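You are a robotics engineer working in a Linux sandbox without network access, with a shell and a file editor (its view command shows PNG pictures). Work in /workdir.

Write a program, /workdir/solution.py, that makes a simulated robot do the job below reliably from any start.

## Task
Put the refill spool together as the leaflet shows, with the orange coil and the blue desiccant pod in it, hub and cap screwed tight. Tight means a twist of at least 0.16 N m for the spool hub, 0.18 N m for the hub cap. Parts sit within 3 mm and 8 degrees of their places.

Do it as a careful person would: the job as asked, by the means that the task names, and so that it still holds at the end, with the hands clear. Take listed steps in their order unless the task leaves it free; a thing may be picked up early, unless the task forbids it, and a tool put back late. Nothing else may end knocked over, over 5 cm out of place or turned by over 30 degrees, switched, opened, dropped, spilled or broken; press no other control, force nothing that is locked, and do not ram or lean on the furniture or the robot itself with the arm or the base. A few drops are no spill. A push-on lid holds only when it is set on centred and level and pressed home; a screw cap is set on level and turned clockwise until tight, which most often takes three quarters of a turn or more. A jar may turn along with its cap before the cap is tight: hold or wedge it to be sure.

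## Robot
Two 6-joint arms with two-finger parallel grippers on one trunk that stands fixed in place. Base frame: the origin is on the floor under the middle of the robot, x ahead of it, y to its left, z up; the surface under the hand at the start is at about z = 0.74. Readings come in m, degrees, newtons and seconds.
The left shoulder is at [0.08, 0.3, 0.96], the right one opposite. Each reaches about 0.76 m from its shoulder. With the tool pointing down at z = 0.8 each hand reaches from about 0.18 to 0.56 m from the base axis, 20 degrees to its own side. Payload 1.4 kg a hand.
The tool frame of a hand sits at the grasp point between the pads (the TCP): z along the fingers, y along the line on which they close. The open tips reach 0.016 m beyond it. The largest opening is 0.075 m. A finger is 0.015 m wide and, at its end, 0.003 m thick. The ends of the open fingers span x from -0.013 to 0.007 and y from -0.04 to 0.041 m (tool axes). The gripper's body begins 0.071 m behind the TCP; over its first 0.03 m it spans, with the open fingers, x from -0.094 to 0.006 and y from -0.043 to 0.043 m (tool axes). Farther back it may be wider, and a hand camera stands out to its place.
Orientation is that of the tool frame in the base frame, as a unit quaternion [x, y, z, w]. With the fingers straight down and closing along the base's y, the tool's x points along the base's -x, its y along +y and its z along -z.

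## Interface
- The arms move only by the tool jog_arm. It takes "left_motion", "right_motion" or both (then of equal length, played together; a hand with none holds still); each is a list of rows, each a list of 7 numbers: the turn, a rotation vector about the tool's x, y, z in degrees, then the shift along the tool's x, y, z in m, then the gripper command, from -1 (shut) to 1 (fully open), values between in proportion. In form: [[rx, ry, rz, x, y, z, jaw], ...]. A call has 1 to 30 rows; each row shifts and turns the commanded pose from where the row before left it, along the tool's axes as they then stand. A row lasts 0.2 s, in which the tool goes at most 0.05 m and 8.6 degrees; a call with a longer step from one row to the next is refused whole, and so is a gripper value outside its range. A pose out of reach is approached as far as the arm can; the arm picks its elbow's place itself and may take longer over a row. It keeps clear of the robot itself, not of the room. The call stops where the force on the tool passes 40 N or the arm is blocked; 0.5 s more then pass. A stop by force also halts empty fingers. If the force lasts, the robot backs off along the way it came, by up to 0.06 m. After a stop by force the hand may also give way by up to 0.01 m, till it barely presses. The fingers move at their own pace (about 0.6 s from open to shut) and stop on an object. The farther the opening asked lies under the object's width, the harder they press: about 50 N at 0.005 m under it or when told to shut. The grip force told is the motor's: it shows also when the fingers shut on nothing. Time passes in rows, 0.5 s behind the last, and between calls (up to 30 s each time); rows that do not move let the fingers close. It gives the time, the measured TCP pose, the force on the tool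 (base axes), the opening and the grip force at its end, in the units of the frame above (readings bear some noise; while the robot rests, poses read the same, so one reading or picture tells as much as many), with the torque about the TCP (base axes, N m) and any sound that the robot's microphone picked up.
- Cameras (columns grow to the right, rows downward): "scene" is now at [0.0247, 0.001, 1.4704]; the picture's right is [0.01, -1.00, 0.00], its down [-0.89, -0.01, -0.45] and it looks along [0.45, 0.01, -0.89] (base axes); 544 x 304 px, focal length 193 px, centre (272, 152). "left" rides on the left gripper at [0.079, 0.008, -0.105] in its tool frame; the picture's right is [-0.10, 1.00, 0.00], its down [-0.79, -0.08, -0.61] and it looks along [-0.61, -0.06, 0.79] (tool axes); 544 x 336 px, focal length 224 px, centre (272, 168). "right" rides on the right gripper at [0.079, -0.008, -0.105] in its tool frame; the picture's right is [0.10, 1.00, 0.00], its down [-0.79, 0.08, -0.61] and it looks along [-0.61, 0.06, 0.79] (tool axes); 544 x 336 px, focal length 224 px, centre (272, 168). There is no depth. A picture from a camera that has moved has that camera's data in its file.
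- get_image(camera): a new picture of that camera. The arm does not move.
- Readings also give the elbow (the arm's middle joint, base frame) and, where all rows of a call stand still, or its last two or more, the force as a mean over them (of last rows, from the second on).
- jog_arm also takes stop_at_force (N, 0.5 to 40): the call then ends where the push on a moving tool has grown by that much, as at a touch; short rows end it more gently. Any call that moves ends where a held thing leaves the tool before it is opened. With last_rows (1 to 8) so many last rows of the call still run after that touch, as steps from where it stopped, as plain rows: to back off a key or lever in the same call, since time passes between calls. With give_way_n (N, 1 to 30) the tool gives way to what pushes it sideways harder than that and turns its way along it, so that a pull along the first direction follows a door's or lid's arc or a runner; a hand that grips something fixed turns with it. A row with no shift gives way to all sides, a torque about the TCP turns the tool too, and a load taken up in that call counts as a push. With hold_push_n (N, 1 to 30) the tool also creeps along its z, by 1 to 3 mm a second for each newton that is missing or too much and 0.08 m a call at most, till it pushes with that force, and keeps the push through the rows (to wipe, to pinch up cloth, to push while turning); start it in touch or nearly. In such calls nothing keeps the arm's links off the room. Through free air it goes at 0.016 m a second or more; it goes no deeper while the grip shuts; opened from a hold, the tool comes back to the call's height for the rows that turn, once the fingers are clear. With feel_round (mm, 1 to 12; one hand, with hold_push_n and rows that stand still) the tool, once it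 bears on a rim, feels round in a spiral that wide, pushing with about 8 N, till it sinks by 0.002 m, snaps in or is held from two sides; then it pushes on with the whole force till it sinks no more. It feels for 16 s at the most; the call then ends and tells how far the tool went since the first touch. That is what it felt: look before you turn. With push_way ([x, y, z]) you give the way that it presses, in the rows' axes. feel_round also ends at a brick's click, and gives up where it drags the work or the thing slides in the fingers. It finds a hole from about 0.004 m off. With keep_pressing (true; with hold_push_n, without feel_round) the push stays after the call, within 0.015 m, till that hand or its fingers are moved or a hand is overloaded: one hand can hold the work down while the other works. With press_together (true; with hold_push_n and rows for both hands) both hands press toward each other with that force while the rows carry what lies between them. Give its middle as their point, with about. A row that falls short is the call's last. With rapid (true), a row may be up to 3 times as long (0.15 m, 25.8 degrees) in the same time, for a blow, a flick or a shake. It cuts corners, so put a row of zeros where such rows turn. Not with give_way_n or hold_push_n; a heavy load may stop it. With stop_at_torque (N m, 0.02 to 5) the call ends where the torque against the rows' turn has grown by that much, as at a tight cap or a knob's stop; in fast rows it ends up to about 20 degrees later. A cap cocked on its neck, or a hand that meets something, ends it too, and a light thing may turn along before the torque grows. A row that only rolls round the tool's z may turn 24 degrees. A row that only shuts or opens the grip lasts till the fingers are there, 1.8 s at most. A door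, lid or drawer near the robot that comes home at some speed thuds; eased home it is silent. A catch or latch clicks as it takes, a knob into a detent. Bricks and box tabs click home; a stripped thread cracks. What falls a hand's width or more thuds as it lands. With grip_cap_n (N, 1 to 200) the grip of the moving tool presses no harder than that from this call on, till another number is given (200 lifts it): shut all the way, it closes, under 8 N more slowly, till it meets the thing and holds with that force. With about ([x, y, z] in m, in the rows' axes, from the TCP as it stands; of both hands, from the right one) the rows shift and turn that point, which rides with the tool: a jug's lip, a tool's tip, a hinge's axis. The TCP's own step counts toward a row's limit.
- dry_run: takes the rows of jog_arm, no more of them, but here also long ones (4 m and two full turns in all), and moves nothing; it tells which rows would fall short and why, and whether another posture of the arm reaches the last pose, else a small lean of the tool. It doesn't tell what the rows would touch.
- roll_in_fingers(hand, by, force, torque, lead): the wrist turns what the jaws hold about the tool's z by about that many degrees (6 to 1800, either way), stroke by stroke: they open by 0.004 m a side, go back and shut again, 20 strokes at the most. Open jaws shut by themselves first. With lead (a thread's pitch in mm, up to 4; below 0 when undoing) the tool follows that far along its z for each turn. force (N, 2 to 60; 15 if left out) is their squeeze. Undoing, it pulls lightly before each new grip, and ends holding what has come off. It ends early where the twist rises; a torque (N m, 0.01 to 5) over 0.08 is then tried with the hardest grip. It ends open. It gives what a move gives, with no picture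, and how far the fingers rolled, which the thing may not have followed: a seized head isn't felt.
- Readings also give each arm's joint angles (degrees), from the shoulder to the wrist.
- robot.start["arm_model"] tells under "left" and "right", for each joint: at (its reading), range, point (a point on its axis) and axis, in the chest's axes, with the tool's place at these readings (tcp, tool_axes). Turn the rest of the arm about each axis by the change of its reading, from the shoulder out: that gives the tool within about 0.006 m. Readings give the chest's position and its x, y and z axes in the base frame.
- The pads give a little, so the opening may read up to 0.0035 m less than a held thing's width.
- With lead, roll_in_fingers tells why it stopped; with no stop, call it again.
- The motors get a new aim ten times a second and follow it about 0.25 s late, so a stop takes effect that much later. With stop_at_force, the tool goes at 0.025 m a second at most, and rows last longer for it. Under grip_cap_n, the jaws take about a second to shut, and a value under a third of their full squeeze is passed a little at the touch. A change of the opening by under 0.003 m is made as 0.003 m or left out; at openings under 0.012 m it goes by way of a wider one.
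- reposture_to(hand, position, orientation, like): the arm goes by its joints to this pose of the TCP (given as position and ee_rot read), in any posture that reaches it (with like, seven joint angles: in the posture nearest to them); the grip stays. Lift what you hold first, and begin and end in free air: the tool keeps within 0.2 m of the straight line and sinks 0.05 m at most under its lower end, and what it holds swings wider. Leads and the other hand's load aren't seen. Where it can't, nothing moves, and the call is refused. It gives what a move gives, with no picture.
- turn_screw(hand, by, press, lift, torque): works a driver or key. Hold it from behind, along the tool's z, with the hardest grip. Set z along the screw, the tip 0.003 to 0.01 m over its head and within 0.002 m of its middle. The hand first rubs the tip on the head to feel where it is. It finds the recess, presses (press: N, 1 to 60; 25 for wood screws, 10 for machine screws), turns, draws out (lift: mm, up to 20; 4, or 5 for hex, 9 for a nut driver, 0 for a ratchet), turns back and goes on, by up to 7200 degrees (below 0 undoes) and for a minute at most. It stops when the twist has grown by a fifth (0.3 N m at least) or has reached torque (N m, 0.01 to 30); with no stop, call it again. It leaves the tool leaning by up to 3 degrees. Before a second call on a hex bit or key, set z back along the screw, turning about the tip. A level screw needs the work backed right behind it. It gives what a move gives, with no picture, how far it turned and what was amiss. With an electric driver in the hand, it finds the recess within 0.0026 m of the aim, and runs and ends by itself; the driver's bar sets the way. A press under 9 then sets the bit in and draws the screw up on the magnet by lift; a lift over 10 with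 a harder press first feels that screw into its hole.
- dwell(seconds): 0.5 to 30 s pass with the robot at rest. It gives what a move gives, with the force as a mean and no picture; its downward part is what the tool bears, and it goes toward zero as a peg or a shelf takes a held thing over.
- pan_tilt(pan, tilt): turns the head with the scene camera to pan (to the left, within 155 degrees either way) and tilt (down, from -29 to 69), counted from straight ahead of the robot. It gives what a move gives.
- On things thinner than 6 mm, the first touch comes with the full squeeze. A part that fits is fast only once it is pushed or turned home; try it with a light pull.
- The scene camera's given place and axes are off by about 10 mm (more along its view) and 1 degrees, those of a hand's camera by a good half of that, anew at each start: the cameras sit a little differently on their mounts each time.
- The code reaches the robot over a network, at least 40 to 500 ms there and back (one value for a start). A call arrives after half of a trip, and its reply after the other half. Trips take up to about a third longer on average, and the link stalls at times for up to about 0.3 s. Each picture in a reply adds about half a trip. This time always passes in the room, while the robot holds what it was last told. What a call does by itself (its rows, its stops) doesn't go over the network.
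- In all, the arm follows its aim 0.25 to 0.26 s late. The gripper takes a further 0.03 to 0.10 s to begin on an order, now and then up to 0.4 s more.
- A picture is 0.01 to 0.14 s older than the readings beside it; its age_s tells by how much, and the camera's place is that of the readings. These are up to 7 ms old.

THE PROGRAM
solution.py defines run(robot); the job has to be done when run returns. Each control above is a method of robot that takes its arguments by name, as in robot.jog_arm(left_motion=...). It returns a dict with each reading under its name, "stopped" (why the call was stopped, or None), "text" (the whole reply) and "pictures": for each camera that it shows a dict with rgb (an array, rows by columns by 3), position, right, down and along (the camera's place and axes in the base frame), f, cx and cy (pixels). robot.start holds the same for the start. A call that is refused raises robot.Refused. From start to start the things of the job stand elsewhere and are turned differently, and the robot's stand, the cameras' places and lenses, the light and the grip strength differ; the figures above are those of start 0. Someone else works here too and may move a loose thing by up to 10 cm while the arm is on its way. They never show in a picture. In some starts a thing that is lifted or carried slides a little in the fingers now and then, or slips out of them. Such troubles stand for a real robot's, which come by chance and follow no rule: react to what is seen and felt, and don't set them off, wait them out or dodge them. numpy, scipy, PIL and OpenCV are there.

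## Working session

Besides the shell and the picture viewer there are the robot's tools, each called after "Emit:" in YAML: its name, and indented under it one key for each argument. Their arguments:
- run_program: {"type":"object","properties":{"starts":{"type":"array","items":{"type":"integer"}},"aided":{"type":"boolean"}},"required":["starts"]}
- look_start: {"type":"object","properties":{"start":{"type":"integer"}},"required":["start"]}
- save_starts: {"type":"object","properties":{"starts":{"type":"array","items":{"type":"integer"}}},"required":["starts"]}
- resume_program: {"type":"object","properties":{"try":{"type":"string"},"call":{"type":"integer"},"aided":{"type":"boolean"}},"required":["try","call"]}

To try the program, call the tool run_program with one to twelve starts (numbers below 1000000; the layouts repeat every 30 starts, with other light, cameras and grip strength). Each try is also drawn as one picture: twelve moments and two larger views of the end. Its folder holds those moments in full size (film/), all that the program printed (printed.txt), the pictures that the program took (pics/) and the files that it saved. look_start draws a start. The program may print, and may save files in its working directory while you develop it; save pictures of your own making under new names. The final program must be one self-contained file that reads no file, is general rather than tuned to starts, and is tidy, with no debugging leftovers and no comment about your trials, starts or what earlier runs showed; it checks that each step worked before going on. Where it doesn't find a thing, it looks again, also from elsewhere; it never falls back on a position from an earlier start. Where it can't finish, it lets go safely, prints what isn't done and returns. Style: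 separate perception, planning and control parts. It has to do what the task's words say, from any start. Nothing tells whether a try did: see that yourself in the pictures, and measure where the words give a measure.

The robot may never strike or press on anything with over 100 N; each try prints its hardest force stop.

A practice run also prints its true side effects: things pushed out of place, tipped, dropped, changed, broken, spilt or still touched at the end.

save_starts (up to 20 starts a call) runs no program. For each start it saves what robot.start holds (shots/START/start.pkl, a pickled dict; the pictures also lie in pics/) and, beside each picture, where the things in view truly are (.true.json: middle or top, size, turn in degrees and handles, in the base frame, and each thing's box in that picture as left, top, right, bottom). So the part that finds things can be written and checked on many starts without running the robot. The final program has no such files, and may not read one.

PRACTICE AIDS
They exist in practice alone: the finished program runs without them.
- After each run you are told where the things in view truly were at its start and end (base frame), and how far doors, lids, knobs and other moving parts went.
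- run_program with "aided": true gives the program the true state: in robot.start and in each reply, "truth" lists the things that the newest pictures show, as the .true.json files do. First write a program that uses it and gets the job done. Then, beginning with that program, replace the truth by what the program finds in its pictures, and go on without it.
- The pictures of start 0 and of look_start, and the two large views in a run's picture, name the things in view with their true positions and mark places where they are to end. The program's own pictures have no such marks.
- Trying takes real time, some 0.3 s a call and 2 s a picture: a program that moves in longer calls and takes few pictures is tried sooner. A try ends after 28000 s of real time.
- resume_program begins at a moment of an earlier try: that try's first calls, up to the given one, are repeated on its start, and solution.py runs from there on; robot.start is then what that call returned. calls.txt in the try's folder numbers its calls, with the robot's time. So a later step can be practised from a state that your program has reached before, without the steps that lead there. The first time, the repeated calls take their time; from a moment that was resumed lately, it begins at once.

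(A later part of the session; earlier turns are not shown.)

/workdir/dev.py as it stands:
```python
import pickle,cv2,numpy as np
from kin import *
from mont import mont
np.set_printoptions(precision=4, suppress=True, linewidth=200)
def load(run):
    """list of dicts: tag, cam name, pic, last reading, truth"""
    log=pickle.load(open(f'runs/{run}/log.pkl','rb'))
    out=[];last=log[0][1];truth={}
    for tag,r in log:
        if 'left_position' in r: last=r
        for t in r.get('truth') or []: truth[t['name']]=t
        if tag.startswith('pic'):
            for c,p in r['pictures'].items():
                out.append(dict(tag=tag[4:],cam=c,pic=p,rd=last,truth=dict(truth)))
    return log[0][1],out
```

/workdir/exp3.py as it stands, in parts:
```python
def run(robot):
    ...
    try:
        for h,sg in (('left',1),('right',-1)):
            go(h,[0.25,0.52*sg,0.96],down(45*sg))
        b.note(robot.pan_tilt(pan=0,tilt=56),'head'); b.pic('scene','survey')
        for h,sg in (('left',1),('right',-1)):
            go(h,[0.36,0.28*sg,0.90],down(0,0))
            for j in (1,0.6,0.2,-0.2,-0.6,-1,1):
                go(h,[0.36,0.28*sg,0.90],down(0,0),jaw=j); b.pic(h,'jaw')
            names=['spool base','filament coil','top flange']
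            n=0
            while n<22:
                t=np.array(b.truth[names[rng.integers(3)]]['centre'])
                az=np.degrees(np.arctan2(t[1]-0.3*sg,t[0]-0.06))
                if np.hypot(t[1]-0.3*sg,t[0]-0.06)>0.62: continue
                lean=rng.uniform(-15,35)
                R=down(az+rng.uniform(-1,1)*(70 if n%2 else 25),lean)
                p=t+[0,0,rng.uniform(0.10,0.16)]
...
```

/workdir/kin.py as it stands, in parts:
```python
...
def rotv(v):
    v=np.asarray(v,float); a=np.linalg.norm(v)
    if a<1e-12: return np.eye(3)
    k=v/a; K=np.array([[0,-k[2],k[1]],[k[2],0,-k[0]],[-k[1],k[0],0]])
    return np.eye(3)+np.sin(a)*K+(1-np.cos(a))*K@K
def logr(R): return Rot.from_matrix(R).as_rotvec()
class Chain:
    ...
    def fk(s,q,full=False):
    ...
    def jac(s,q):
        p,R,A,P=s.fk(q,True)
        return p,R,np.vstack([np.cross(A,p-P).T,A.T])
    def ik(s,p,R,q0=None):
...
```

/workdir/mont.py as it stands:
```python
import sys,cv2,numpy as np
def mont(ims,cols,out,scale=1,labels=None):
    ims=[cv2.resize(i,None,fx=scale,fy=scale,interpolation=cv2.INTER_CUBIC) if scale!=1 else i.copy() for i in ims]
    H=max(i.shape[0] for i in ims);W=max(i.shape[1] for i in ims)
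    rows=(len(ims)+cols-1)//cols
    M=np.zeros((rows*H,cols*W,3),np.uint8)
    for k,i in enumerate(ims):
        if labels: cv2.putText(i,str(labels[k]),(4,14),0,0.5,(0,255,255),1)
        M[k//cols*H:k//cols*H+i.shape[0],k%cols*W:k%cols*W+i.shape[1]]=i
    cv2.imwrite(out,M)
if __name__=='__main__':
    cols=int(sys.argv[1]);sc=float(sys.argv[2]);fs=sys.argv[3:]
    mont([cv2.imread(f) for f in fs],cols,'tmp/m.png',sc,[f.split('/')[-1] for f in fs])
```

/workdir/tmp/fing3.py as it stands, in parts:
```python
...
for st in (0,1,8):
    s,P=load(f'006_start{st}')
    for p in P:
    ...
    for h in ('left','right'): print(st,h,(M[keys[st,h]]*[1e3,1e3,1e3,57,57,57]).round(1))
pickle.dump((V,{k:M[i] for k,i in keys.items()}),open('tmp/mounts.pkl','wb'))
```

```bash
cd /workdir; cat > vis0.py <<'EOF'
import numpy as np, cv2, pickle
from scipy.ndimage import gaussian_filter1d
from kin import rotv, logr, Rot
NOM={'left':(np.array([0.0792,0.0078,-0.105]),np.array([-0.0975,0.9952,0]),np.array([-0.6095,-0.0597,0.7905])),
     'right':(np.array([0.0792,-0.0078,-0.105]),np.array([0.0975,0.9952,0]),np.array([-0.6095,0.0597,0.7905]))}
def mount(h):
    c,r,a=NOM[h]; r=r/np.linalg.norm(r); a=a-r*(a@r); a/=np.linalg.norm(a)
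    return c,np.c_[r,np.cross(a,r),a]
OUT=np.array([(-44.3,2.0,-27.5),(-17.7,0.2,1.6),(-5.2,0.1,15.5),(4.8,0.3,15.9),(5.5,2.8,16.0),(5.6,7.4,-10.5),(5.9,23.4,-49.9)])/1000
def edges(img,uv,n,reach,signed=True):
    s=np.arange(-reach-3,reach+3.01,0.5); t=np.c_[-n[:,1],n[:,0]]
    prof=0
    for k in (-1,0,1):
        P=(uv[:,None]+s[None,:,None]*n[:,None]+0.7*k*t[:,None]).astype(np.float32)
        prof=prof+cv2.remap(img,P[...,0],P[...,1],cv2.INTER_LINEAR,borderMode=cv2.BORDER_REPLICATE)/3
    d=-gaussian_filter1d(prof,1.6,axis=1,order=1)*2
    if d.ndim==3: d=np.linalg.norm(d,axis=2)
    sc=d*np.exp(-0.5*(s/reach)**2); sc[:,abs(s)>reach]=-1e9
    i=sc.argmax(1); r=np.arange(len(i))
    for _ in range(2):
        i=np.clip(i+(d[r,i+1]>d[r,i])*1-((d[r,i-1]>d[r,i])&(d[r,i+1]<=d[r,i]))*1,2,len(s)-3)
    a,b,c=d[r,i-1],d[r,i],d[r,i+1]
    off=s[i]+0.5*np.clip(0.5*(a-c)/np.minimum(a-2*b+c,-1e-9),-1,1)
    return off,b
def cast(o,D,steps,bore):
    """nearest hit distance of rays (part frame)"""
    best=np.full(len(D),np.inf)
    a=D[:,0]**2+D[:,1]**2+1e-12;b=o[0]*D[:,0]+o[1]*D[:,1];c=o[0]**2+o[1]**2
    walls=[(r,z0,z1,-1) for r,z0,z1 in steps]+([(bore,steps[0][1],steps[-1][2],1)] if bore else [])
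    for r,z0,z1,sg in walls:
        disc=b*b-a*(c-r*r);t=(-b+sg*np.sqrt(np.maximum(disc,0)))/a;z=o[2]+t*D[:,2]
        best=np.where((disc>0)&(t>0)&(z>=z0)&(z<=z1),np.minimum(best,t),best)
    for r,z0,z1 in steps:
        for z in (z0,z1):
            t=(z-o[2])/np.where(abs(D[:,2])<1e-9,1e-9,D[:,2]);rr=a*t*t+2*b*t+c
            best=np.where((t>0)&(rr<=r*r)&(rr>=bore*bore),np.minimum(best,t),best)
    return best
EOF
cat > tmp/ba.py <<'EOF'
import sys; sys.path.insert(0,'.')
from dev import *
from vis0 import *
# geometry: name -> dict of named dims
G=dict(bR=.065,bT=.003,cR=.056,cH=.034,cI=.0215,fR=.065,fT=.003,fI=.021,fH=.012,fC=.024,pR=.014,pH=.05,kR=.0245,kH=.021,f=224.4,cx=271.5,cy=167.5,k1=0.)
def shapes(G):
    return {'spool base':([(G['bR'],0,G['bT']),(.0165,G['bT'],.017)],0),
     'filament coil':([(G['cR'],0,G['cH'])],G['cI']),
     'top flange':([(G['fR'],0,G['fT']),(G['fC'],G['fT'],G['fH'])],G['fI']),
     'desiccant pod':([(G['pR'],0,G['pH'])],0),'hub cap':([(G['kR'],0,G['kH'])],0)}
CH={'spool base':[-1/3]*3,'top flange':[-1/3]*3,'filament coil':[1,0,-1],'hub cap':[.5,.5,-1],'desiccant pod':[-1,0,1]}
circ={'spool base':[('bR',None,1),('bR','bT',1)],'top flange':[('fR',None,1),('fR','fT',1),('fI',None,-1),('fI','fH',-1)],
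      'filament coil':[('cR',None,1),('cR','cH',1)],'desiccant pod':[('pR',None,1),('pR','pH',1)],'hub cap':[('kR',None,1),('kR','kH',1)]}
def proj(X,c,R,G):
    Y=(X-c)@R; xy=Y[:,:2]/Y[:,2:]
    return G['f']*xy*(1+G['k1']*(xy**2).sum(1,keepdims=True))+[G['cx'],G['cy']]
V,MM=pickle.load(open('tmp/mounts.pkl','rb'))
def gmask(h,m,gap):
    c,R=mount(h);R=rotv(m[3:])@R;c=c+m[:3]+[0,0,.0007]
    M=np.zeros((336,544),np.uint8)
    for s in (-1,1):
        W=np.vstack([OUT,[[.006,.028,-.068],[.006,0,-.068],[-.07,0,-.06]]]);W[:,1]=s*(W[:,1]+gap/2)
        cv2.fillPoly(M,[cv2.convexHull(proj(W,c,R,G).astype(np.int32))],1)
    M[262:]=1
    return cv2.dilate(M,np.ones((9,9),np.uint8)),c,R
frames=[]
for st in (0,1,8):
    s,P=load(f'006_start{st}')
    for p in P:
        if p['tag']!='cal': continue
        h=p['cam'];mask,c,R=gmask(h,MM[st,h],.075)
        Rt=Rot.from_quat(p['rd'][h+'_ee_rot']).as_matrix();pt=np.array(p['rd'][h+'_position'])
        frames.append(dict(st=st,h=h,im=p['pic']['rgb'].astype(np.float32),mask=mask,c=pt+Rt@c,R=Rt@R,mc=c,mR=R,pt=pt,Rt=Rt,rd=p['rd'],T={k:np.r_[v['centre'][:2],.74] for k,v in p['truth'].items() if k in CH}))
OFF={(f['st'],k):np.zeros(2) for f in frames for k in f['T']}
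def pts(f,name,spec,ang,G,OFF):
    r,z,sg=spec
    return f['T'][name]+np.r_[OFF[f['st'],name],0]+np.c_[G[r]*np.cos(ang),G[r]*np.sin(ang),np.full(len(ang),G[z] if z else 0)]
def measure(f,reach,names):
    out=[];S=shapes(G)
    for name in names:
        if name not in f['T']: continue
        ch=f['im']@np.array(CH[name],np.float32)
        for spec in circ[name]:
            n=int(G[spec[0]]*1500);ang=np.arange(n)*2*np.pi/n
            X=pts(f,name,spec,ang,G,OFF)
            if ((X-f['c'])@f['R'][:,2]).min()<0.03: continue
            uv=proj(X,f['c'],f['R'],G);t=proj(pts(f,name,spec,ang+.01,G,OFF),f['c'],f['R'],G)-uv;t/=np.linalg.norm(t,axis=1)[:,None]
            nn=np.c_[t[:,1],-t[:,0]]
            def hit(uv):
                D=np.c_[(uv-[G['cx'],G['cy']])/G['f'],np.ones(len(uv))]@f['R'].T
                return [cast(f['c']-f['T'][k]-np.r_[OFF[f['st'],k],0],D,*S[k]) for k in [name]+[k for k in f['T'] if k!=name]]
            A=hit(uv+.3*nn);B=hit(uv-.3*nn)
            ia=np.isfinite(A[0]);ib=np.isfinite(B[0])
            nn[ia]*=-1
            ok=(ia!=ib)&np.all([~np.isfinite(a) for a in A[1:]],0)&(uv>6).all(1)&(uv<[538,330]).all(1)
            iu=np.clip(uv.round().astype(int),0,[543,335]);ok&=f['mask'][iu[:,1],iu[:,0]]==0
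            if ok.sum()<3: continue
            off,stn=edges(ch,uv[ok],nn[ok],reach)
            g=stn>0.4*np.percentile(stn,70)
            g&=stn>2
            out.append((name,spec,ang[ok][g],(uv[ok]+off[:,None]*nn[ok])[g],nn[ok][g]))
    return out
def resid(f,ms,c,R,G,OFF):
    return np.concatenate([((proj(pts(f,name,spec,ang,G,OFF),c,R,G)-e)*n).sum(1) for name,spec,ang,e,n in ms])
def jcam(f,ms):
    r=resid(f,ms,f['c'],f['R'],G,OFF);J=[]
    for j in range(6):
        d=np.zeros(6);d[j]=1e-5
        J.append((resid(f,ms,f['c']+d[:3],rotv(d[3:])@f['R'],G,OFF)-r)/1e-5)
    return r,np.array(J).T
big=['spool base','filament coil','top flange']
for f in frames:
    f['c0']=f['c'].copy();f['R0']=f['R'].copy()
    for reach in (25,20,12,8,5,3,2,2):
        ms=measure(f,reach,big if reach>6 else list(CH))
        for gn in range(3):
            r,J=jcam(f,ms);w=1/(1+(r/(reach*.3))**2)/(reach*.3)**2
            Pr=np.diag([1/.015**2]*3+[1/.07**2]*3);x=np.r_[f['c']-f['c0'],logr(f['R']@f['R0'].T)]
            d=-np.linalg.solve(J.T@(J*w[:,None])+Pr,J.T@(w*r)+Pr@x)
            f['c']=f['c']+d[:3];f['R']=rotv(d[3:])@f['R']
    f['rms']=np.median(abs(r));f['n']=len({m[0] for m in ms if len(m[2])>15})
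print(np.round([f['rms'] for f in frames],2))
good=[f for f in frames if f['rms']<0.6]
gk=[k for k in G if k not in ('fC','cI')+tuple(sys.argv[1:])];ok=list(OFF);G0=dict(G)
sig=np.array([{'f':2,'cx':1,'cy':1,'k1':.02}.get(k,.001) for k in gk]+[.0003]*(2*len(ok)))
for it in range(5):
    H=np.diag(1/sig**2);x=np.r_[[G[k]-G0[k] for k in gk],np.ravel([OFF[k] for k in ok])];g=H@x;back=[]
    for f in good:
        ms=measure(f,2,list(CH));r,J=jcam(f,ms);K=np.zeros((len(r),len(sig)))
        for j,k in enumerate(gk):
            G2=dict(G);G2[k]+=1e-5;K[:,j]=(resid(f,ms,f['c'],f['R'],G2,OFF)-r)/1e-5
        for j,k in enumerate(ok):
            if k[0]!=f['st']: continue
            for a in (0,1):
                O=dict(OFF);O[k]=OFF[k]+np.eye(2)[a]*1e-5;K[:,len(gk)+2*j+a]=(resid(f,ms,f['c'],f['R'],G,O)-r)/1e-5
        w=1/(1+(r/.4)**2)/1.0**2
        A=J.T@(J*w[:,None])+Pr*1e-2;B=J.T@(K*w[:,None]);a=J.T@(w*r);Ai=np.linalg.inv(A)
        H+=K.T@(K*w[:,None])-B.T@Ai@B;g+=K.T@(w*r)-B.T@Ai@a;back.append((Ai,B,a));f['rms']=np.median(abs(r));f['cov']=Ai
    d=-np.linalg.solve(H,g)
    for j,k in enumerate(gk): G[k]+=d[j]
    for j,k in enumerate(ok): OFF[k]=OFF[k]+d[len(gk)+2*j:][:2]
    for f,(Ai,B,a) in zip(good,back):
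        e=-Ai@(a+B@d);f['c']=f['c']+e[:3];f['R']=rotv(e[3:])@f['R']
    print(np.median([f['rms'] for f in good]))
print({k:round(float(v*(1000 if abs(v)<.1 else 1)),2) for k,v in G.items()})
for f in good: del f['im'],f['mask']
pickle.dump(good,open('tmp/frames.pkl','wb'))
EOF
time python3 tmp/ba.py
```

```text
[0.23 0.08 0.19 0.18 0.21 0.11 0.15 0.15 0.19 0.25 0.21 0.06 0.18 0.17 0.18 0.21 0.11 0.04 0.23 0.18 0.1  0.12 0.27 0.15 0.2  0.07 0.2  0.14 0.16 0.29 0.22 0.19 0.22 0.1  0.19 0.11 0.22 0.12 0.23
 0.22 0.12 0.08 0.18 0.17 0.25 0.28 0.27 0.29 0.14 0.15 0.27 0.21 0.19 0.19 0.26 0.17 0.28 0.17 0.23 0.29 0.14 0.14 0.25 0.2  0.14 0.22 0.29 0.18 0.1  0.12 0.12 0.13 0.27 0.18 0.22 0.11 0.24 0.27
 0.28 0.13 0.18 0.16 0.21 0.22 0.25 0.13 0.09 0.1  0.21 0.27 0.25 0.22 0.2  0.2  0.31 0.28 0.2  0.28 0.16 0.14 0.34 0.33 0.28 0.17 0.15 0.23 0.33 0.13 0.17 0.18 0.22 0.05 0.39 0.2  0.22 0.14 0.22
 0.14 0.31 0.07 0.23 0.22 0.23 0.11 0.28 0.24 0.21 0.23 0.22 0.06 0.23 0.15]
0.19447011873125752
0.09057550132275527
0.08595962822436018
0.08769694529473263
0.08779798820613144
{'bR': 66.0, 'bT': 1.34, 'cR': 56.79, 'cH': 32.25, 'cI': 21.5, 'fR': 65.7, 'fT': 2.31, 'fI': 20.76, 'fH': 10.97, 'fC': 24.0, 'pR': 13.85, 'pH': 48.06, 'kR': 24.49, 'kH': 19.37, 'f': 223.89, 'cx': 271.61, 'cy': 167.58, 'k1': -0.79}
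real	0m38.404s
user	0m37.214s
sys	0m1.059s
```

```bash
cd /workdir; cat > tmp/err.py <<'EOF'
import sys; sys.path.insert(0,'.')
from dev import *
F=pickle.load(open('tmp/frames.pkl','rb'))
S={st:pickle.load(open(f'shots/{st}/start.pkl','rb')) for st in (0,1,8)}
for st in (0,1,8):
  for h in ('left','right'):
    ch=Chain(S[st]['arm_model'][h],np.array(S[st]['chest position']))
    print(st,h); D=[]
    for f in F:
        if f['st']!=st or f['h']!=h or f['n']<2: continue
        Rt=f['R']@f['mR'].T; pt=f['c']-Rt@f['mc']+[0,0,.0008]
        q=ch.q(f['rd'][h+'_joint angles'])
        qt,_=ch.ik(pt,Rt,q); q,_=ch.ik(f['pt'],f['Rt'],q)
        D.append(np.r_[(pt-f['pt'])*1000,np.degrees(logr(Rt@f['Rt'].T)),np.degrees(qt-q)])
        if (st,h) in ((0,'left'),(8,'right')): print('  ',np.degrees(q).round(0),D[-1][:3].round(1),D[-1][3:6].round(1),D[-1][6:].round(1))
    D=np.array(D);print('  mean',D.mean(0).round(1),'\n  std ',D.std(0).round(2))
EOF
python3 tmp/err.py
```

```text
0 left
   [ 33.   1. 122.  28.  77. -22.] [-1.1 12.  -8. ] [1.2 4.5 3.2] [-2.2  2.2 -1.5  3.4 -0.8  1.6]
   [ 43.  43.  61.  75.  89. -11.] [ 2.5 11.5 -2.1] [2.4 2.4 3.7] [-1.6  2.7 -3.5  4.2  0.2  2.2]
   [  5.   9. 115.  47.  85. -26.] [-4.1  2.1 -2. ] [-0.5  3.3  3.6] [-0.9  2.1 -2.   2.8 -0.3  2.8]
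   [ 40.  25.  90.  54.  85. -25.] [-0.1 12.9 -3.8] [2.  3.1 3.8] [-1.7  1.8 -1.8  3.4 -0.   2.1]
   [  7.  17. 110.  47.  87. -20.] [-3.3  2.  -1.4] [-0.2  3.1  3.6] [-0.8  2.1 -2.2  3.  -0.3  2.8]
   [ 11.  28.  90.  65.  92. -30.] [-1.3  4.1  1.5] [0.6 2.8 3.9] [-1.1  2.6 -3.6  3.9 -0.2  2.8]
   [ 10.  12. 108.  53.  93.  25.] [-1.1  2.1 -1. ] [-0.   3.   3.6] [-0.9  2.4 -2.5  3.3 -0.3  2.8]
   [ 11.  -2. 134.  28.  93.   8.] [-2.3  2.6 -4.3] [-0.6  3.1  3.5] [-1.1  2.5 -1.8  2.4 -0.3  2.6]
   [  9. -17. 152.  12.  92.   2.] [-1.6  2.6 -7.9] [-1.6  3.2  3. ] [-1.6  3.3 -1.3  1.  -1.1  2.2]
   [ 47.   8. 111.  37.  98.  19.] [ 1.8 12.8 -6.6] [1.5 2.8 3.3] [-2.1  1.3 -0.6  2.5 -0.5  1.6]
   [ 46.  18. 103.  43.  97.  20.] [ 1.  11.7 -5.3] [1.9 2.5 3.3] [-1.6  1.5 -1.1  2.9  0.   1.8]
   [ 37.  13. 109.  39.  82. -21.] [-0.4 12.8 -6.1] [1.6 3.8 3.6] [-2.   2.  -1.6  3.4 -0.4  1.8]
   [ -7.   1. 123.  42.  70. -55.] [-4.1 -0.4 -3.1] [-1.5  3.9  3.3] [-0.5  2.4 -2.   2.6 -0.3  3.2]
   [  7. -12. 145.  19.  88.  -3.] [-2.1  3.  -6.6] [-1.6  3.2  3.3] [-1.6  2.9 -1.4  1.5 -0.9  2.3]
   [ 8. 28. 89. 67. 90.  7.] [0.4 1.7 2. ] [0.6 2.5 3.7] [-0.7  2.3 -3.3  3.6  0.   3. ]
   [ 50.   9. 116.  32. 101.  25.] [ 2.3 13.5 -7.7] [1.5 2.8 3.4] [-2.2  1.4 -0.6  2.4 -0.6  1.5]
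   [ -6.  -0. 123.  43.  72. -52.] [-4.3 -0.3 -2.8] [-1.4  3.9  3.3] [-0.5  2.3 -2.   2.7 -0.3  3.1]
   [ 6. 37. 85. 68. 87. 13.] [3.1 3.4 3.3] [0.6 3.1 3.9] [-1.1  3.1 -4.8  4.7 -0.2  2.8]
   [  7.  27. 100.  53.  90.  25.] [0.3 3.7 0.5] [0.  3.1 3.8] [-1.2  2.5 -3.3  3.9 -0.4  2.6]
  mean [-0.8  6.  -3.2  0.4  3.2  3.5 -1.3  2.3 -2.2  3.  -0.3  2.4] 
  std  [2.23 5.07 3.39 1.28 0.53 0.24 0.54 0.51 1.08 0.87 0.31 0.54]
0 right
  mean [ 0.  -0.6 -0.3 -0.9 -0.6  0.4  0.4 -0.   0.1  0.   1.1 -0.2] 
  std  [0.75 0.91 0.7  0.26 0.27 0.13 0.15 0.2  0.21 0.28 0.35 0.12]
1 left
  mean [ 0.1  6.3 -4.   0.1  3.5  0.  -1.9  2.8 -2.4  2.9 -1.7 -1.6] 
  std  [1.29 2.14 2.61 0.58 0.2  0.48 0.58 0.5  1.21 1.   0.38 0.53]
1 right
  mean [ 0.8 -1.6 -3.5  1.   2.6 -0.6 -1.1  2.3 -2.6  3.  -2.  -0.2] 
  std  [1.7  5.62 2.19 1.73 0.25 0.52 0.46 0.19 0.55 0.69 0.35 0.67]
8 left
  mean [-1.1 -5.8  0.7 -0.6 -2.1 -3.6  1.2 -1.   1.4 -2.3  0.5 -2.7] 
  std  [1.79 1.32 2.   0.78 0.8  0.22 0.28 0.46 0.7  0.47 0.31 0.23]
8 right
   [  5.  27.  96.  42.  86. -17.] [-0.5 -0.7 -0.8] [-2.3  0.3 -1.9] [ 0.9  0.4 -0.4  0.4  2.9  2.1]
   [48. 34. 87. 60. 90. 20.] [ 3.9 -1.3 -2.5] [-2.7 -2.5 -0.9] [ 0.9  0.8 -0.8  0.4  3.6  1.9]
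   [ 40.   8. 127.  28.  77. -35.] [ 0.6 -2.4 -2.6] [-3.  -1.3 -1.6] [ 1.4  0.7 -0.3  0.2  3.8  2. ]
   [ 49.  22. 101.  50.  88.  -9.] [ 2.3 -2.6 -1.6] [-2.6 -2.1 -1.3] [ 0.9  0.6 -0.3  0.3  3.5  1.8]
   [ 32.  55.  39.  76.  79. -51.] [-1.6  0.  -1.3] [-3.1 -1.1 -1.4] [ 1.2  0.6 -0.8  0.6  3.6  2.1]
   [  5.  33.  83.  53.  83. -27.] [-1.1  1.5 -1.9] [-2.5  0.5 -1.3] [ 1.2  0.6 -0.5  0.5  2.8  2. ]
   [ 36.   7. 121.  37.  72. -46.] [ 1.4 -4.2 -2.7] [-3.2 -1.  -1.7] [ 1.1  0.6 -0.3  0.3  3.8  2. ]
   [36. 36. 83. 40. 89. -0.] [ 0.6 -1.3 -2. ] [-2.3 -1.1 -1.9] [ 0.9  0.5 -0.5  0.5  3.3  1.7]
   [ 11.  18. 106.  34.  96.  13.] [ 0.9 -0.8 -1. ] [-2.1  0.1 -2.1] [ 0.9  0.8 -0.9  0.9  3.   2.1]
   [ 45.  42.  68.  55. 106.  49.] [ 1.8 -0.4 -1.7] [-2.  -1.7 -1.4] [ 0.8  0.9 -1.   0.8  3.1  1.5]
   [ 10.  13. 110.  32.  94.   7.] [ 0.5  0.7 -1.2] [-2.   0.2 -2.1] [ 1.2  0.8 -0.9  0.8  3.1  2.2]
   [ 43.  10. 116.  40.  82. -31.] [ 2.4 -3.9 -1.3] [-2.7 -1.5 -1.7] [ 0.9  0.6 -0.4  0.4  3.6  1.8]
   [ 40. -10. 143.  15.  78. -19.] [ 1.5 -2.6 -3.2] [-2.5 -0.9 -1.9] [ 1.4  0.8 -0.3  0.2  3.8  1.7]
   [ 8. 47. 61. 68. 91. 16.] [ 0.6  2.2 -1.2] [-2.4  0.  -1. ] [ 1.1  0.8 -1.1  0.8  2.6  1.8]
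   [  9.  22. 108.  29.  91.   4.] [ 0.5 -0.6 -1.7] [-1.9  0.2 -1.9] [ 0.9  0.7 -0.6  0.5  2.7  1.9]
   [ 71.  21. 106.  52. 119.  89.] [ 5.9  0.1 -1.5] [-1.  -3.4 -0.7] [ 0.8  1.  -0.3 -0.   3.6  1.7]
   [  6.  16. 114.  25.  87.  -7.] [-0.3  1.3 -1.4] [-1.9  0.4 -1.9] [ 1.3  0.5 -0.5  0.5  3.   2.1]
   [ 49.  27.  94.  55.  89. -14.] [ 2.8 -2.4 -1.8] [-2.8 -2.3 -1.3] [ 0.9  0.8 -0.5  0.4  3.7  2. ]
   [ 27.  30.  86.  42.  73. -38.] [-1.6 -0.3 -2.2] [-3.  -0.4 -1.9] [ 1.3  0.4 -0.5  0.6  3.8  2. ]
  mean [ 1.1 -0.9 -1.8 -2.4 -0.9 -1.6  1.   0.7 -0.6  0.5  3.3  1.9] 
  std  [1.82 1.71 0.62 0.53 1.11 0.41 0.21 0.16 0.26 0.24 0.4  0.18]
```

```bash
cd /workdir; cat > tmp/err2.py <<'EOF'
import sys; sys.path.insert(0,'.')
from dev import *
F=pickle.load(open('tmp/frames.pkl','rb'))
S={st:pickle.load(open(f'shots/{st}/start.pkl','rb')) for st in (0,1,8)}
def skew(v): return np.array([[0,-v[2],v[1]],[v[2],0,-v[0]],[-v[1],v[0],0]])
def blocks(ch,q):
    p,R,A,P=ch.fk(q,True);_,_,J=ch.jac(q)
    Z=np.zeros((3,3));B={}
    B['joint']=J
    B['toolrot']=np.vstack([Z,R]);B['toolpos']=np.vstack([R,Z])
    B['basepos']=np.vstack([np.eye(3),Z]);B['baserot']=np.vstack([-skew(p-P[0]),np.eye(3)])
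    m=[(0.5*(P[1]+P[2]),1.4),(0.5*(P[2]+P[3]),1.0),(P[4],.8),(P[5]+R[:,2]*0.03,.9)]
    tau=np.zeros(6)
    for i in range(1,6):
        for k,(c,w) in enumerate(m):
            if k>=min(i-1,3): tau[i]+=A[i]@np.cross(c-P[i],[0,0,-9.8*w])
    B['sag']=(J*tau)[:,1:4]
    B['gain']=J*(q-np.radians([0,25,95,50,90,0]))
    Ra=rotv([0,0,np.arctan2(*(P[3]-P[0])[1::-1])])
    B['azrot']=np.vstack([Z,Ra]);B['azpos']=np.vstack([Ra,Z])
    return B
for combo in (['joint'],['toolrot','toolpos'],['azrot','azpos'],['joint','toolrot'],['joint','toolpos'],['joint','toolrot','toolpos'],['joint','toolpos','sag'],['joint','toolpos','gain'],['joint','toolrot','toolpos','basepos','baserot'],['joint','toolrot','toolpos','basepos','baserot','sag','gain']):
  print(combo)
  for st in (0,1,8):
   for h in ('left','right'):
    ch=Chain(S[st]['arm_model'][h],np.array(S[st]['chest position']))
    A=[];b=[]
    for f in F:
        if f['st']!=st or f['h']!=h or f['n']<2: continue
        Rt=f['R']@f['mR'].T; pt=f['c']-Rt@f['mc']+[0,0,.0008]
        q=ch.q(f['rd'][h+'_joint angles']);q,_=ch.ik(f['pt'],f['Rt'],q)
        B=blocks(ch,q);W=np.array([1000]*3+[57.3*3]*3)
        A.append(np.hstack([B[k] for k in combo])*W[:,None]);b.append(np.r_[pt-f['pt'],logr(Rt@f['Rt'].T)]*W)
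    A=np.vstack(A);b=np.concatenate(b);x=np.linalg.solve(A.T@A+np.eye(A.shape[1])*25,A.T@b);r=(b-A@x).reshape(-1,6)
    print('   ',st,h[0],(np.sqrt((r**2).mean(0))/[1,1,1,3,3,3]).round(2),(x*57.3).round(1) if len(x)<=15 and 'joint' in combo and len(combo)>1 else '')
EOF
python3 tmp/err2.py
```

```text
['joint']
    0 l [2.6  3.87 2.6  0.35 0.27 0.11] 
    0 r [0.75 0.74 0.78 0.36 0.19 0.17] 
    1 l [1.89 2.92 2.98 0.21 0.37 0.26] 
    1 r [2.34 4.67 1.72 0.66 0.31 0.22] 
    8 l [1.36 1.78 1.27 0.24 0.3  0.19] 
    8 r [1.05 1.3  0.94 0.37 0.21 0.15] 
['toolrot', 'toolpos']
    0 l [3.85 4.95 2.54 1.29 0.61 0.12] 
    0 r [0.79 0.93 0.71 0.38 0.44 0.18] 
    1 l [3.27 2.42 2.12 1.6  0.84 0.29] 
    1 r [2.86 5.38 1.89 0.95 0.45 0.17] 
    8 l [3.84 3.05 1.48 0.8  0.78 0.17] 
    8 r [2.13 1.86 0.62 1.   1.49 0.35] 
['azrot', 'azpos']
    0 l [2.24 4.51 3.39 0.64 0.53 0.24] 
    0 r [0.74 0.83 0.7  0.36 0.21 0.13] 
    1 l [1.12 2.1  2.61 0.18 0.2  0.48] 
    1 r [2.25 5.34 2.19 0.67 0.31 0.52] 
    8 l [1.87 1.34 2.   0.67 0.77 0.22] 
    8 r [1.61 1.85 0.62 0.52 0.4  0.41] 
['joint', 'toolrot']
    0 l [2.59 3.82 2.59 0.35 0.32 0.12] [-1.4  1.8 -1.7  2.9 -0.6  1.9 -0.2  0.2 -0.5]
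    0 r [0.8  0.74 0.76 0.31 0.16 0.18] [ 0.3  0.1 -0.   0.1  0.8 -0.2  0.3 -0.1 -0.1]
    1 l [1.93 2.47 2.76 0.42 0.3  0.25] [-1.1  1.7 -1.3  2.1 -1.1 -3.3  0.5  0.6 -2.5]
    1 r [2.34 4.26 1.98 0.62 0.34 0.2 ] [-1.7  1.9 -1.9  2.  -2.1  4.9 -0.3  0.7 -5.6]
    8 l [1.4  1.64 1.26 0.26 0.21 0.18] [ 1.  -0.8  1.  -2.   0.1 -2.3 -0.4 -0.1  0.7]
    8 r [0.94 1.32 0.85 0.36 0.2  0.15] [ 1.   0.3 -0.1 -0.   3.4  2.7 -0.1  0.3 -0.8]
['joint', 'toolpos']
    0 l [2.49 3.75 2.69 0.34 0.27 0.11] [-1.4  1.6 -1.3  2.9 -0.4  2.4 -0.1  0.   0. ]
    0 r [0.59 0.7  0.73 0.34 0.2  0.17] [ 0.3 -0.1  0.5 -0.4  1.  -0.3 -0.1  0.  -0.1]
    1 l [1.86 2.65 2.65 0.16 0.31 0.26] [-1.3  1.5 -1.4  2.9 -1.5 -1.  -0.2  0.1  0.1]
    1 r [2.02 3.65 2.64 0.65 0.33 0.22] [-1.6  3.1 -1.9  1.5 -2.1 -0.6 -0.   0.2 -0.4]
    8 l [1.25 1.76 1.13 0.23 0.29 0.19] [ 1.1 -0.5  1.2 -2.4  0.4 -2.9  0.  -0.  -0.1]
    8 r [0.91 1.3  0.9  0.37 0.21 0.15] [ 1.   0.3 -0.2  0.3  3.3  1.8 -0.   0.   0. ]
['joint', 'toolrot', 'toolpos']
    0 l [2.48 3.71 2.69 0.34 0.31 0.12] [-1.4  1.6 -1.3  2.8 -0.6  1.2 -0.2  0.1 -1.2 -0.1 -0.   0. ]
    0 r [0.62 0.68 0.72 0.29 0.17 0.18] [ 0.3  0.1  0.3 -0.1  0.8 -0.2  0.3 -0.2 -0.2 -0.1  0.  -0.1]
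    1 l [1.76 2.46 2.49 0.36 0.29 0.25] [-1.1  1.2 -1.1  2.5 -1.1 -0.4  0.5  0.5  0.4 -0.1  0.1  0.1]
    1 r [2.   3.69 2.57 0.62 0.34 0.2 ] [-1.6  2.7 -1.4  0.8 -2.1 -0.3 -0.2  0.6 -0.3 -0.   0.2 -0.4]
    8 l [1.22 1.66 1.12 0.27 0.22 0.18] [ 1.  -0.4  1.1 -2.3  0.1 -1.5 -0.4 -0.2  1.5  0.   0.  -0.1]
    8 r [0.91 1.29 0.83 0.36 0.2  0.15] [ 1.   0.2  0.   0.1  3.4  0.9 -0.1  0.3  0.9 -0.   0.1  0. ]
['joint', 'toolpos', 'sag']
    0 l [1.57 3.07 1.17 0.31 0.39 0.11] [ -1.3   1.8 -11.2   3.6  -0.3   2.5  -0.1   0.1   0.2  -0.1   1.6   0. ]
    0 r [0.56 0.73 0.75 0.32 0.19 0.17] [ 0.3 -0.2  0.8 -0.3  1.  -0.3 -0.   0.  -0.   0.  -0.1  0.4]
    1 l [1.27 2.58 0.92 0.24 0.34 0.26] [-1.2  3.7 -4.6  2.8 -1.5 -0.9 -0.2  0.1 -0.  -0.2  0.6 -0.7]
    1 r [2.2  3.2  0.97 0.56 0.28 0.22] [ -1.9   4.2 -10.3   2.2  -2.2  -0.9  -0.1   0.3  -0.2  -0.1   1.4  -0.2]
    8 l [1.1  1.55 0.78 0.21 0.33 0.19] [ 1.1 -2.1  1.3 -2.2  0.4 -2.9  0.1 -0.   0.1  0.1 -0.1  0.8]
    8 r [0.84 1.33 0.74 0.36 0.23 0.15] [ 1.   0.6  0.5  0.2  3.3  1.8 -0.   0.   0.  -0.  -0.1  0.3]
['joint', 'toolpos', 'gain']
    0 l [2.04 1.78 1.89 0.4  0.43 0.42] [-0.7  1.9 -0.5  1.3 -0.3  2.5 -0.1  0.  -0.4 -1.4 -3.1 -1.4 -0.5  0.5 -0.3]
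    0 r [0.57 0.6  0.72 0.29 0.19 0.16] [ 0.5  0.2  0.4 -0.6  1.  -0.3 -0.   0.  -0.2 -0.2 -0.7 -0.7 -0.7  0.5 -0.2]
    1 l [1.27 1.09 0.93 0.3  0.35 0.35] [-0.3  2.2 -2.2  2.8 -1.7 -1.2 -0.   0.1  0.  -2.8 -1.   0.7  0.8 -1.7 -0.4]
    1 r [0.96 1.53 1.14 0.53 0.45 0.55] [-0.9  2.5 -1.   1.1 -2.1 -0.1 -0.1  0.  -0.4 -1.2 -3.7 -2.4 -2.1 -0.3  0.4]
    8 l [0.97 0.87 0.99 0.23 0.3  0.23] [ 0.6 -0.9  1.8 -2.8  0.4 -2.9 -0.  -0.  -0.1  0.6 -0.6 -1.2 -1.1 -0.4  0.1]
    8 r [0.52 0.8  0.78 0.34 0.22 0.22] [ 1.2  0.4 -0.2  0.2  3.3  1.8 -0.   0.  -0.  -0.5 -0.3 -0.1 -0.1 -0.5 -0.1]
['joint', 'toolrot', 'toolpos', 'basepos', 'baserot']
    0 l [0.62 0.63 0.45 0.12 0.17 0.12] 
    0 r [0.5  0.6  0.33 0.09 0.15 0.12] 
    1 l [0.55 0.91 0.32 0.13 0.2  0.19] 
    1 r [0.56 0.68 0.61 0.24 0.22 0.18] 
    8 l [0.76 0.69 0.38 0.15 0.14 0.15] 
    8 r [0.56 0.83 0.39 0.14 0.12 0.14] 
['joint', 'toolrot', 'toolpos', 'basepos', 'baserot', 'sag', 'gain']
    0 l [0.51 0.65 0.36 0.11 0.15 0.1 ] 
    0 r [0.51 0.54 0.31 0.05 0.1  0.1 ] 
    1 l [0.48 0.81 0.31 0.11 0.14 0.16] 
    1 r [0.33 0.64 0.28 0.08 0.07 0.18] 
    8 l [0.59 0.65 0.31 0.12 0.1  0.14] 
    8 r [0.53 0.77 0.36 0.11 0.1  0.15] 
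```

```bash
cd /workdir; sed -i "s/^for combo in .*/for combo in (['joint','basepos'],['joint','baserot'],['joint','basepos','baserot'],['joint','basepos','baserot','toolrot'],['joint','basepos','baserot','toolrot','toolpos']):/; s/,(x\*57.3).round(1) if len(x)<=15.*/,*[(v*(1000 if 'pos' in k else 57.3)).round(1) for k,v in zip(combo,np.split(x,np.cumsum([B[k].shape[1] for k in combo])[:-1]))])/; s/np.eye(A.shape\[1\])\*25/np.diag(np.concatenate([[1\/dict(joint=.04,basepos=.01,baserot=.03,toolrot=.007,toolpos=.002)[k]**2*.5]*B[k].shape[1] for k in combo]))/" tmp/err2.py; python3 tmp/err2.py | tail -28
```

```text
['joint', 'baserot']
    0 l [2.59 3.78 2.58 0.29 0.27 0.12] [-1.   2.2 -1.9  3.  -0.8  2.3] [ 0.3 -0.4  0.6]
    0 r [0.76 0.62 0.42 0.12 0.16 0.12] [ 0.1  1.   0.  -0.   0.5 -0.3] [ 0.1 -1.1  0.1]
    1 l [1.83 3.02 2.62 0.36 0.39 0.24] [-1.1  0.4 -1.6  2.8 -1.8 -1.3] [0.9 1.3 0.6]
    1 r [2.31 4.17 2.1  0.3  0.37 0.23] [-0.8  4.1 -2.5  2.7 -2.1 -0.1] [ 0.4 -1.8 -0.4]
    8 l [1.35 1.79 1.17 0.26 0.27 0.17] [ 0.6 -0.4  1.  -2.1  0.  -2.8] [ 0.  -0.6 -0.4]
    8 r [0.97 1.14 0.71 0.19 0.21 0.14] [ 0.6  1.8 -0.5  0.3  3.1  1.9] [ 0.3 -1.1  0.3]
['joint', 'basepos', 'baserot']
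    0 l [0.92 0.81 0.48 0.15 0.16 0.12] [-0.1  0.2  1.4  2.  -0.5  3.7] [15.2  3.9  1.5] [ 0.3 -0.8  0. ]
    0 r [0.53 0.62 0.36 0.1  0.16 0.12] [ 0.1  1.   0.8 -0.9  0.5 -0.4] [0.6 0.9 3.8] [ 0.1 -1.1  0.1]
    1 l [0.96 0.89 0.35 0.12 0.21 0.19] [-0.4  0.2  0.3  3.  -1.9 -0.2] [13.8  1.6 -2.6] [ 0.2 -0.5  0.2]
    1 r [0.52 0.74 0.71 0.28 0.25 0.2 ] [-0.2  1.3  1.4  1.2 -2.   0.6] [14.6 -1.7  1.7] [ 0.3 -1.5 -0.1]
    8 l [1.1  0.82 0.44 0.13 0.13 0.15] [-0.   0.   0.4 -2.2 -0.  -3.8] [-8.  -2.8  1.5] [ 0.2 -0.3  0. ]
    8 r [0.67 0.8  0.37 0.19 0.19 0.14] [0.6 1.  0.  0.4 3.1 1.9] [ 2.6  1.6 -1.4] [ 0.3 -1.   0.3]
['joint', 'basepos', 'baserot', 'toolrot']
    0 l [0.87 0.78 0.48 0.13 0.17 0.12] [-0.1  0.2  1.6  1.8 -0.6  4.1] [15.2  4.1  1.6] [ 0.3 -0.8  0.1] [-0.   0.2  0.4]
    0 r [0.52 0.62 0.35 0.09 0.15 0.12] [ 0.1  1.   0.9 -0.9  0.4 -0.3] [0.6 0.8 3.3] [ 0.2 -1.1  0.1] [ 0.1  0.1 -0.1]
    1 l [0.95 0.89 0.34 0.12 0.21 0.19] [-0.4  0.4  0.4  2.9 -1.9 -0.2] [13.7  1.5 -2.6] [ 0.2 -0.6  0.2] [0.1 0.1 0.1]
    1 r [0.54 0.74 0.67 0.26 0.23 0.18] [-0.3  1.   1.8  0.8 -2.   0.6] [14.5 -1.6  1.2] [ 0.2 -1.5 -0.1] [-0.2  0.3  0. ]
    8 l [1.09 0.83 0.44 0.13 0.13 0.15] [-0.   0.   0.4 -2.2 -0.  -3.9] [-8.  -2.9  1.7] [ 0.2 -0.3  0. ] [ 0. -0. -0.]
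    8 r [0.65 0.81 0.38 0.14 0.12 0.14] [0.6 1.  0.1 0.2 3.  2.1] [ 2.4  1.3 -1.8] [ 0.4 -1.2  0.3] [ 0.1  0.3 -0.3]
['joint', 'basepos', 'baserot', 'toolrot', 'toolpos']
    0 l [0.63 0.63 0.45 0.12 0.17 0.12] [-0.2  0.3  1.   2.4 -0.6  3.4] [14.6  3.3 -3.8] [ 0.3 -0.8  0.1] [-0.   0.1 -0.1] [-0.4 -0.5 -3.5]
    0 r [0.5  0.59 0.34 0.09 0.15 0.12] [ 0.1  1.   0.7 -0.7  0.4 -0.4] [0.4 0.5 1.8] [ 0.2 -1.1  0.1] [ 0.1  0.1 -0. ] [-0.6  0.2 -0.6]
    1 l [0.59 0.9  0.32 0.13 0.2  0.19] [-0.4  0.4  0.1  3.2 -1.9 -0.2] [13.6  2.  -6.8] [ 0.2 -0.6  0.2] [0.  0.1 0. ] [-0.6  0.2 -3.2]
    1 r [0.53 0.69 0.63 0.24 0.23 0.18] [-0.3  0.7  2.2  0.7 -2.   0.6] [14.8 -1.7  2.6] [ 0.1 -1.5 -0.2] [-0.2  0.3  0. ] [-1.1  0.1  1.2]
    8 l [0.78 0.68 0.39 0.14 0.14 0.15] [ 0.1  0.2 -0.4 -1.7 -0.1 -3.5] [-7.5 -1.3 -4. ] [ 0.3 -0.3 -0.1] [-0.  -0.   0.1] [-0.2  0.1 -3.9]
    8 r [0.57 0.83 0.38 0.14 0.12 0.14] [0.6 1.1 0.1 0.3 3.  1.8] [ 2.4  1.1 -2.9] [ 0.4 -1.2  0.3] [0.1 0.3 0. ] [-0.4  0.6 -0.8]
```

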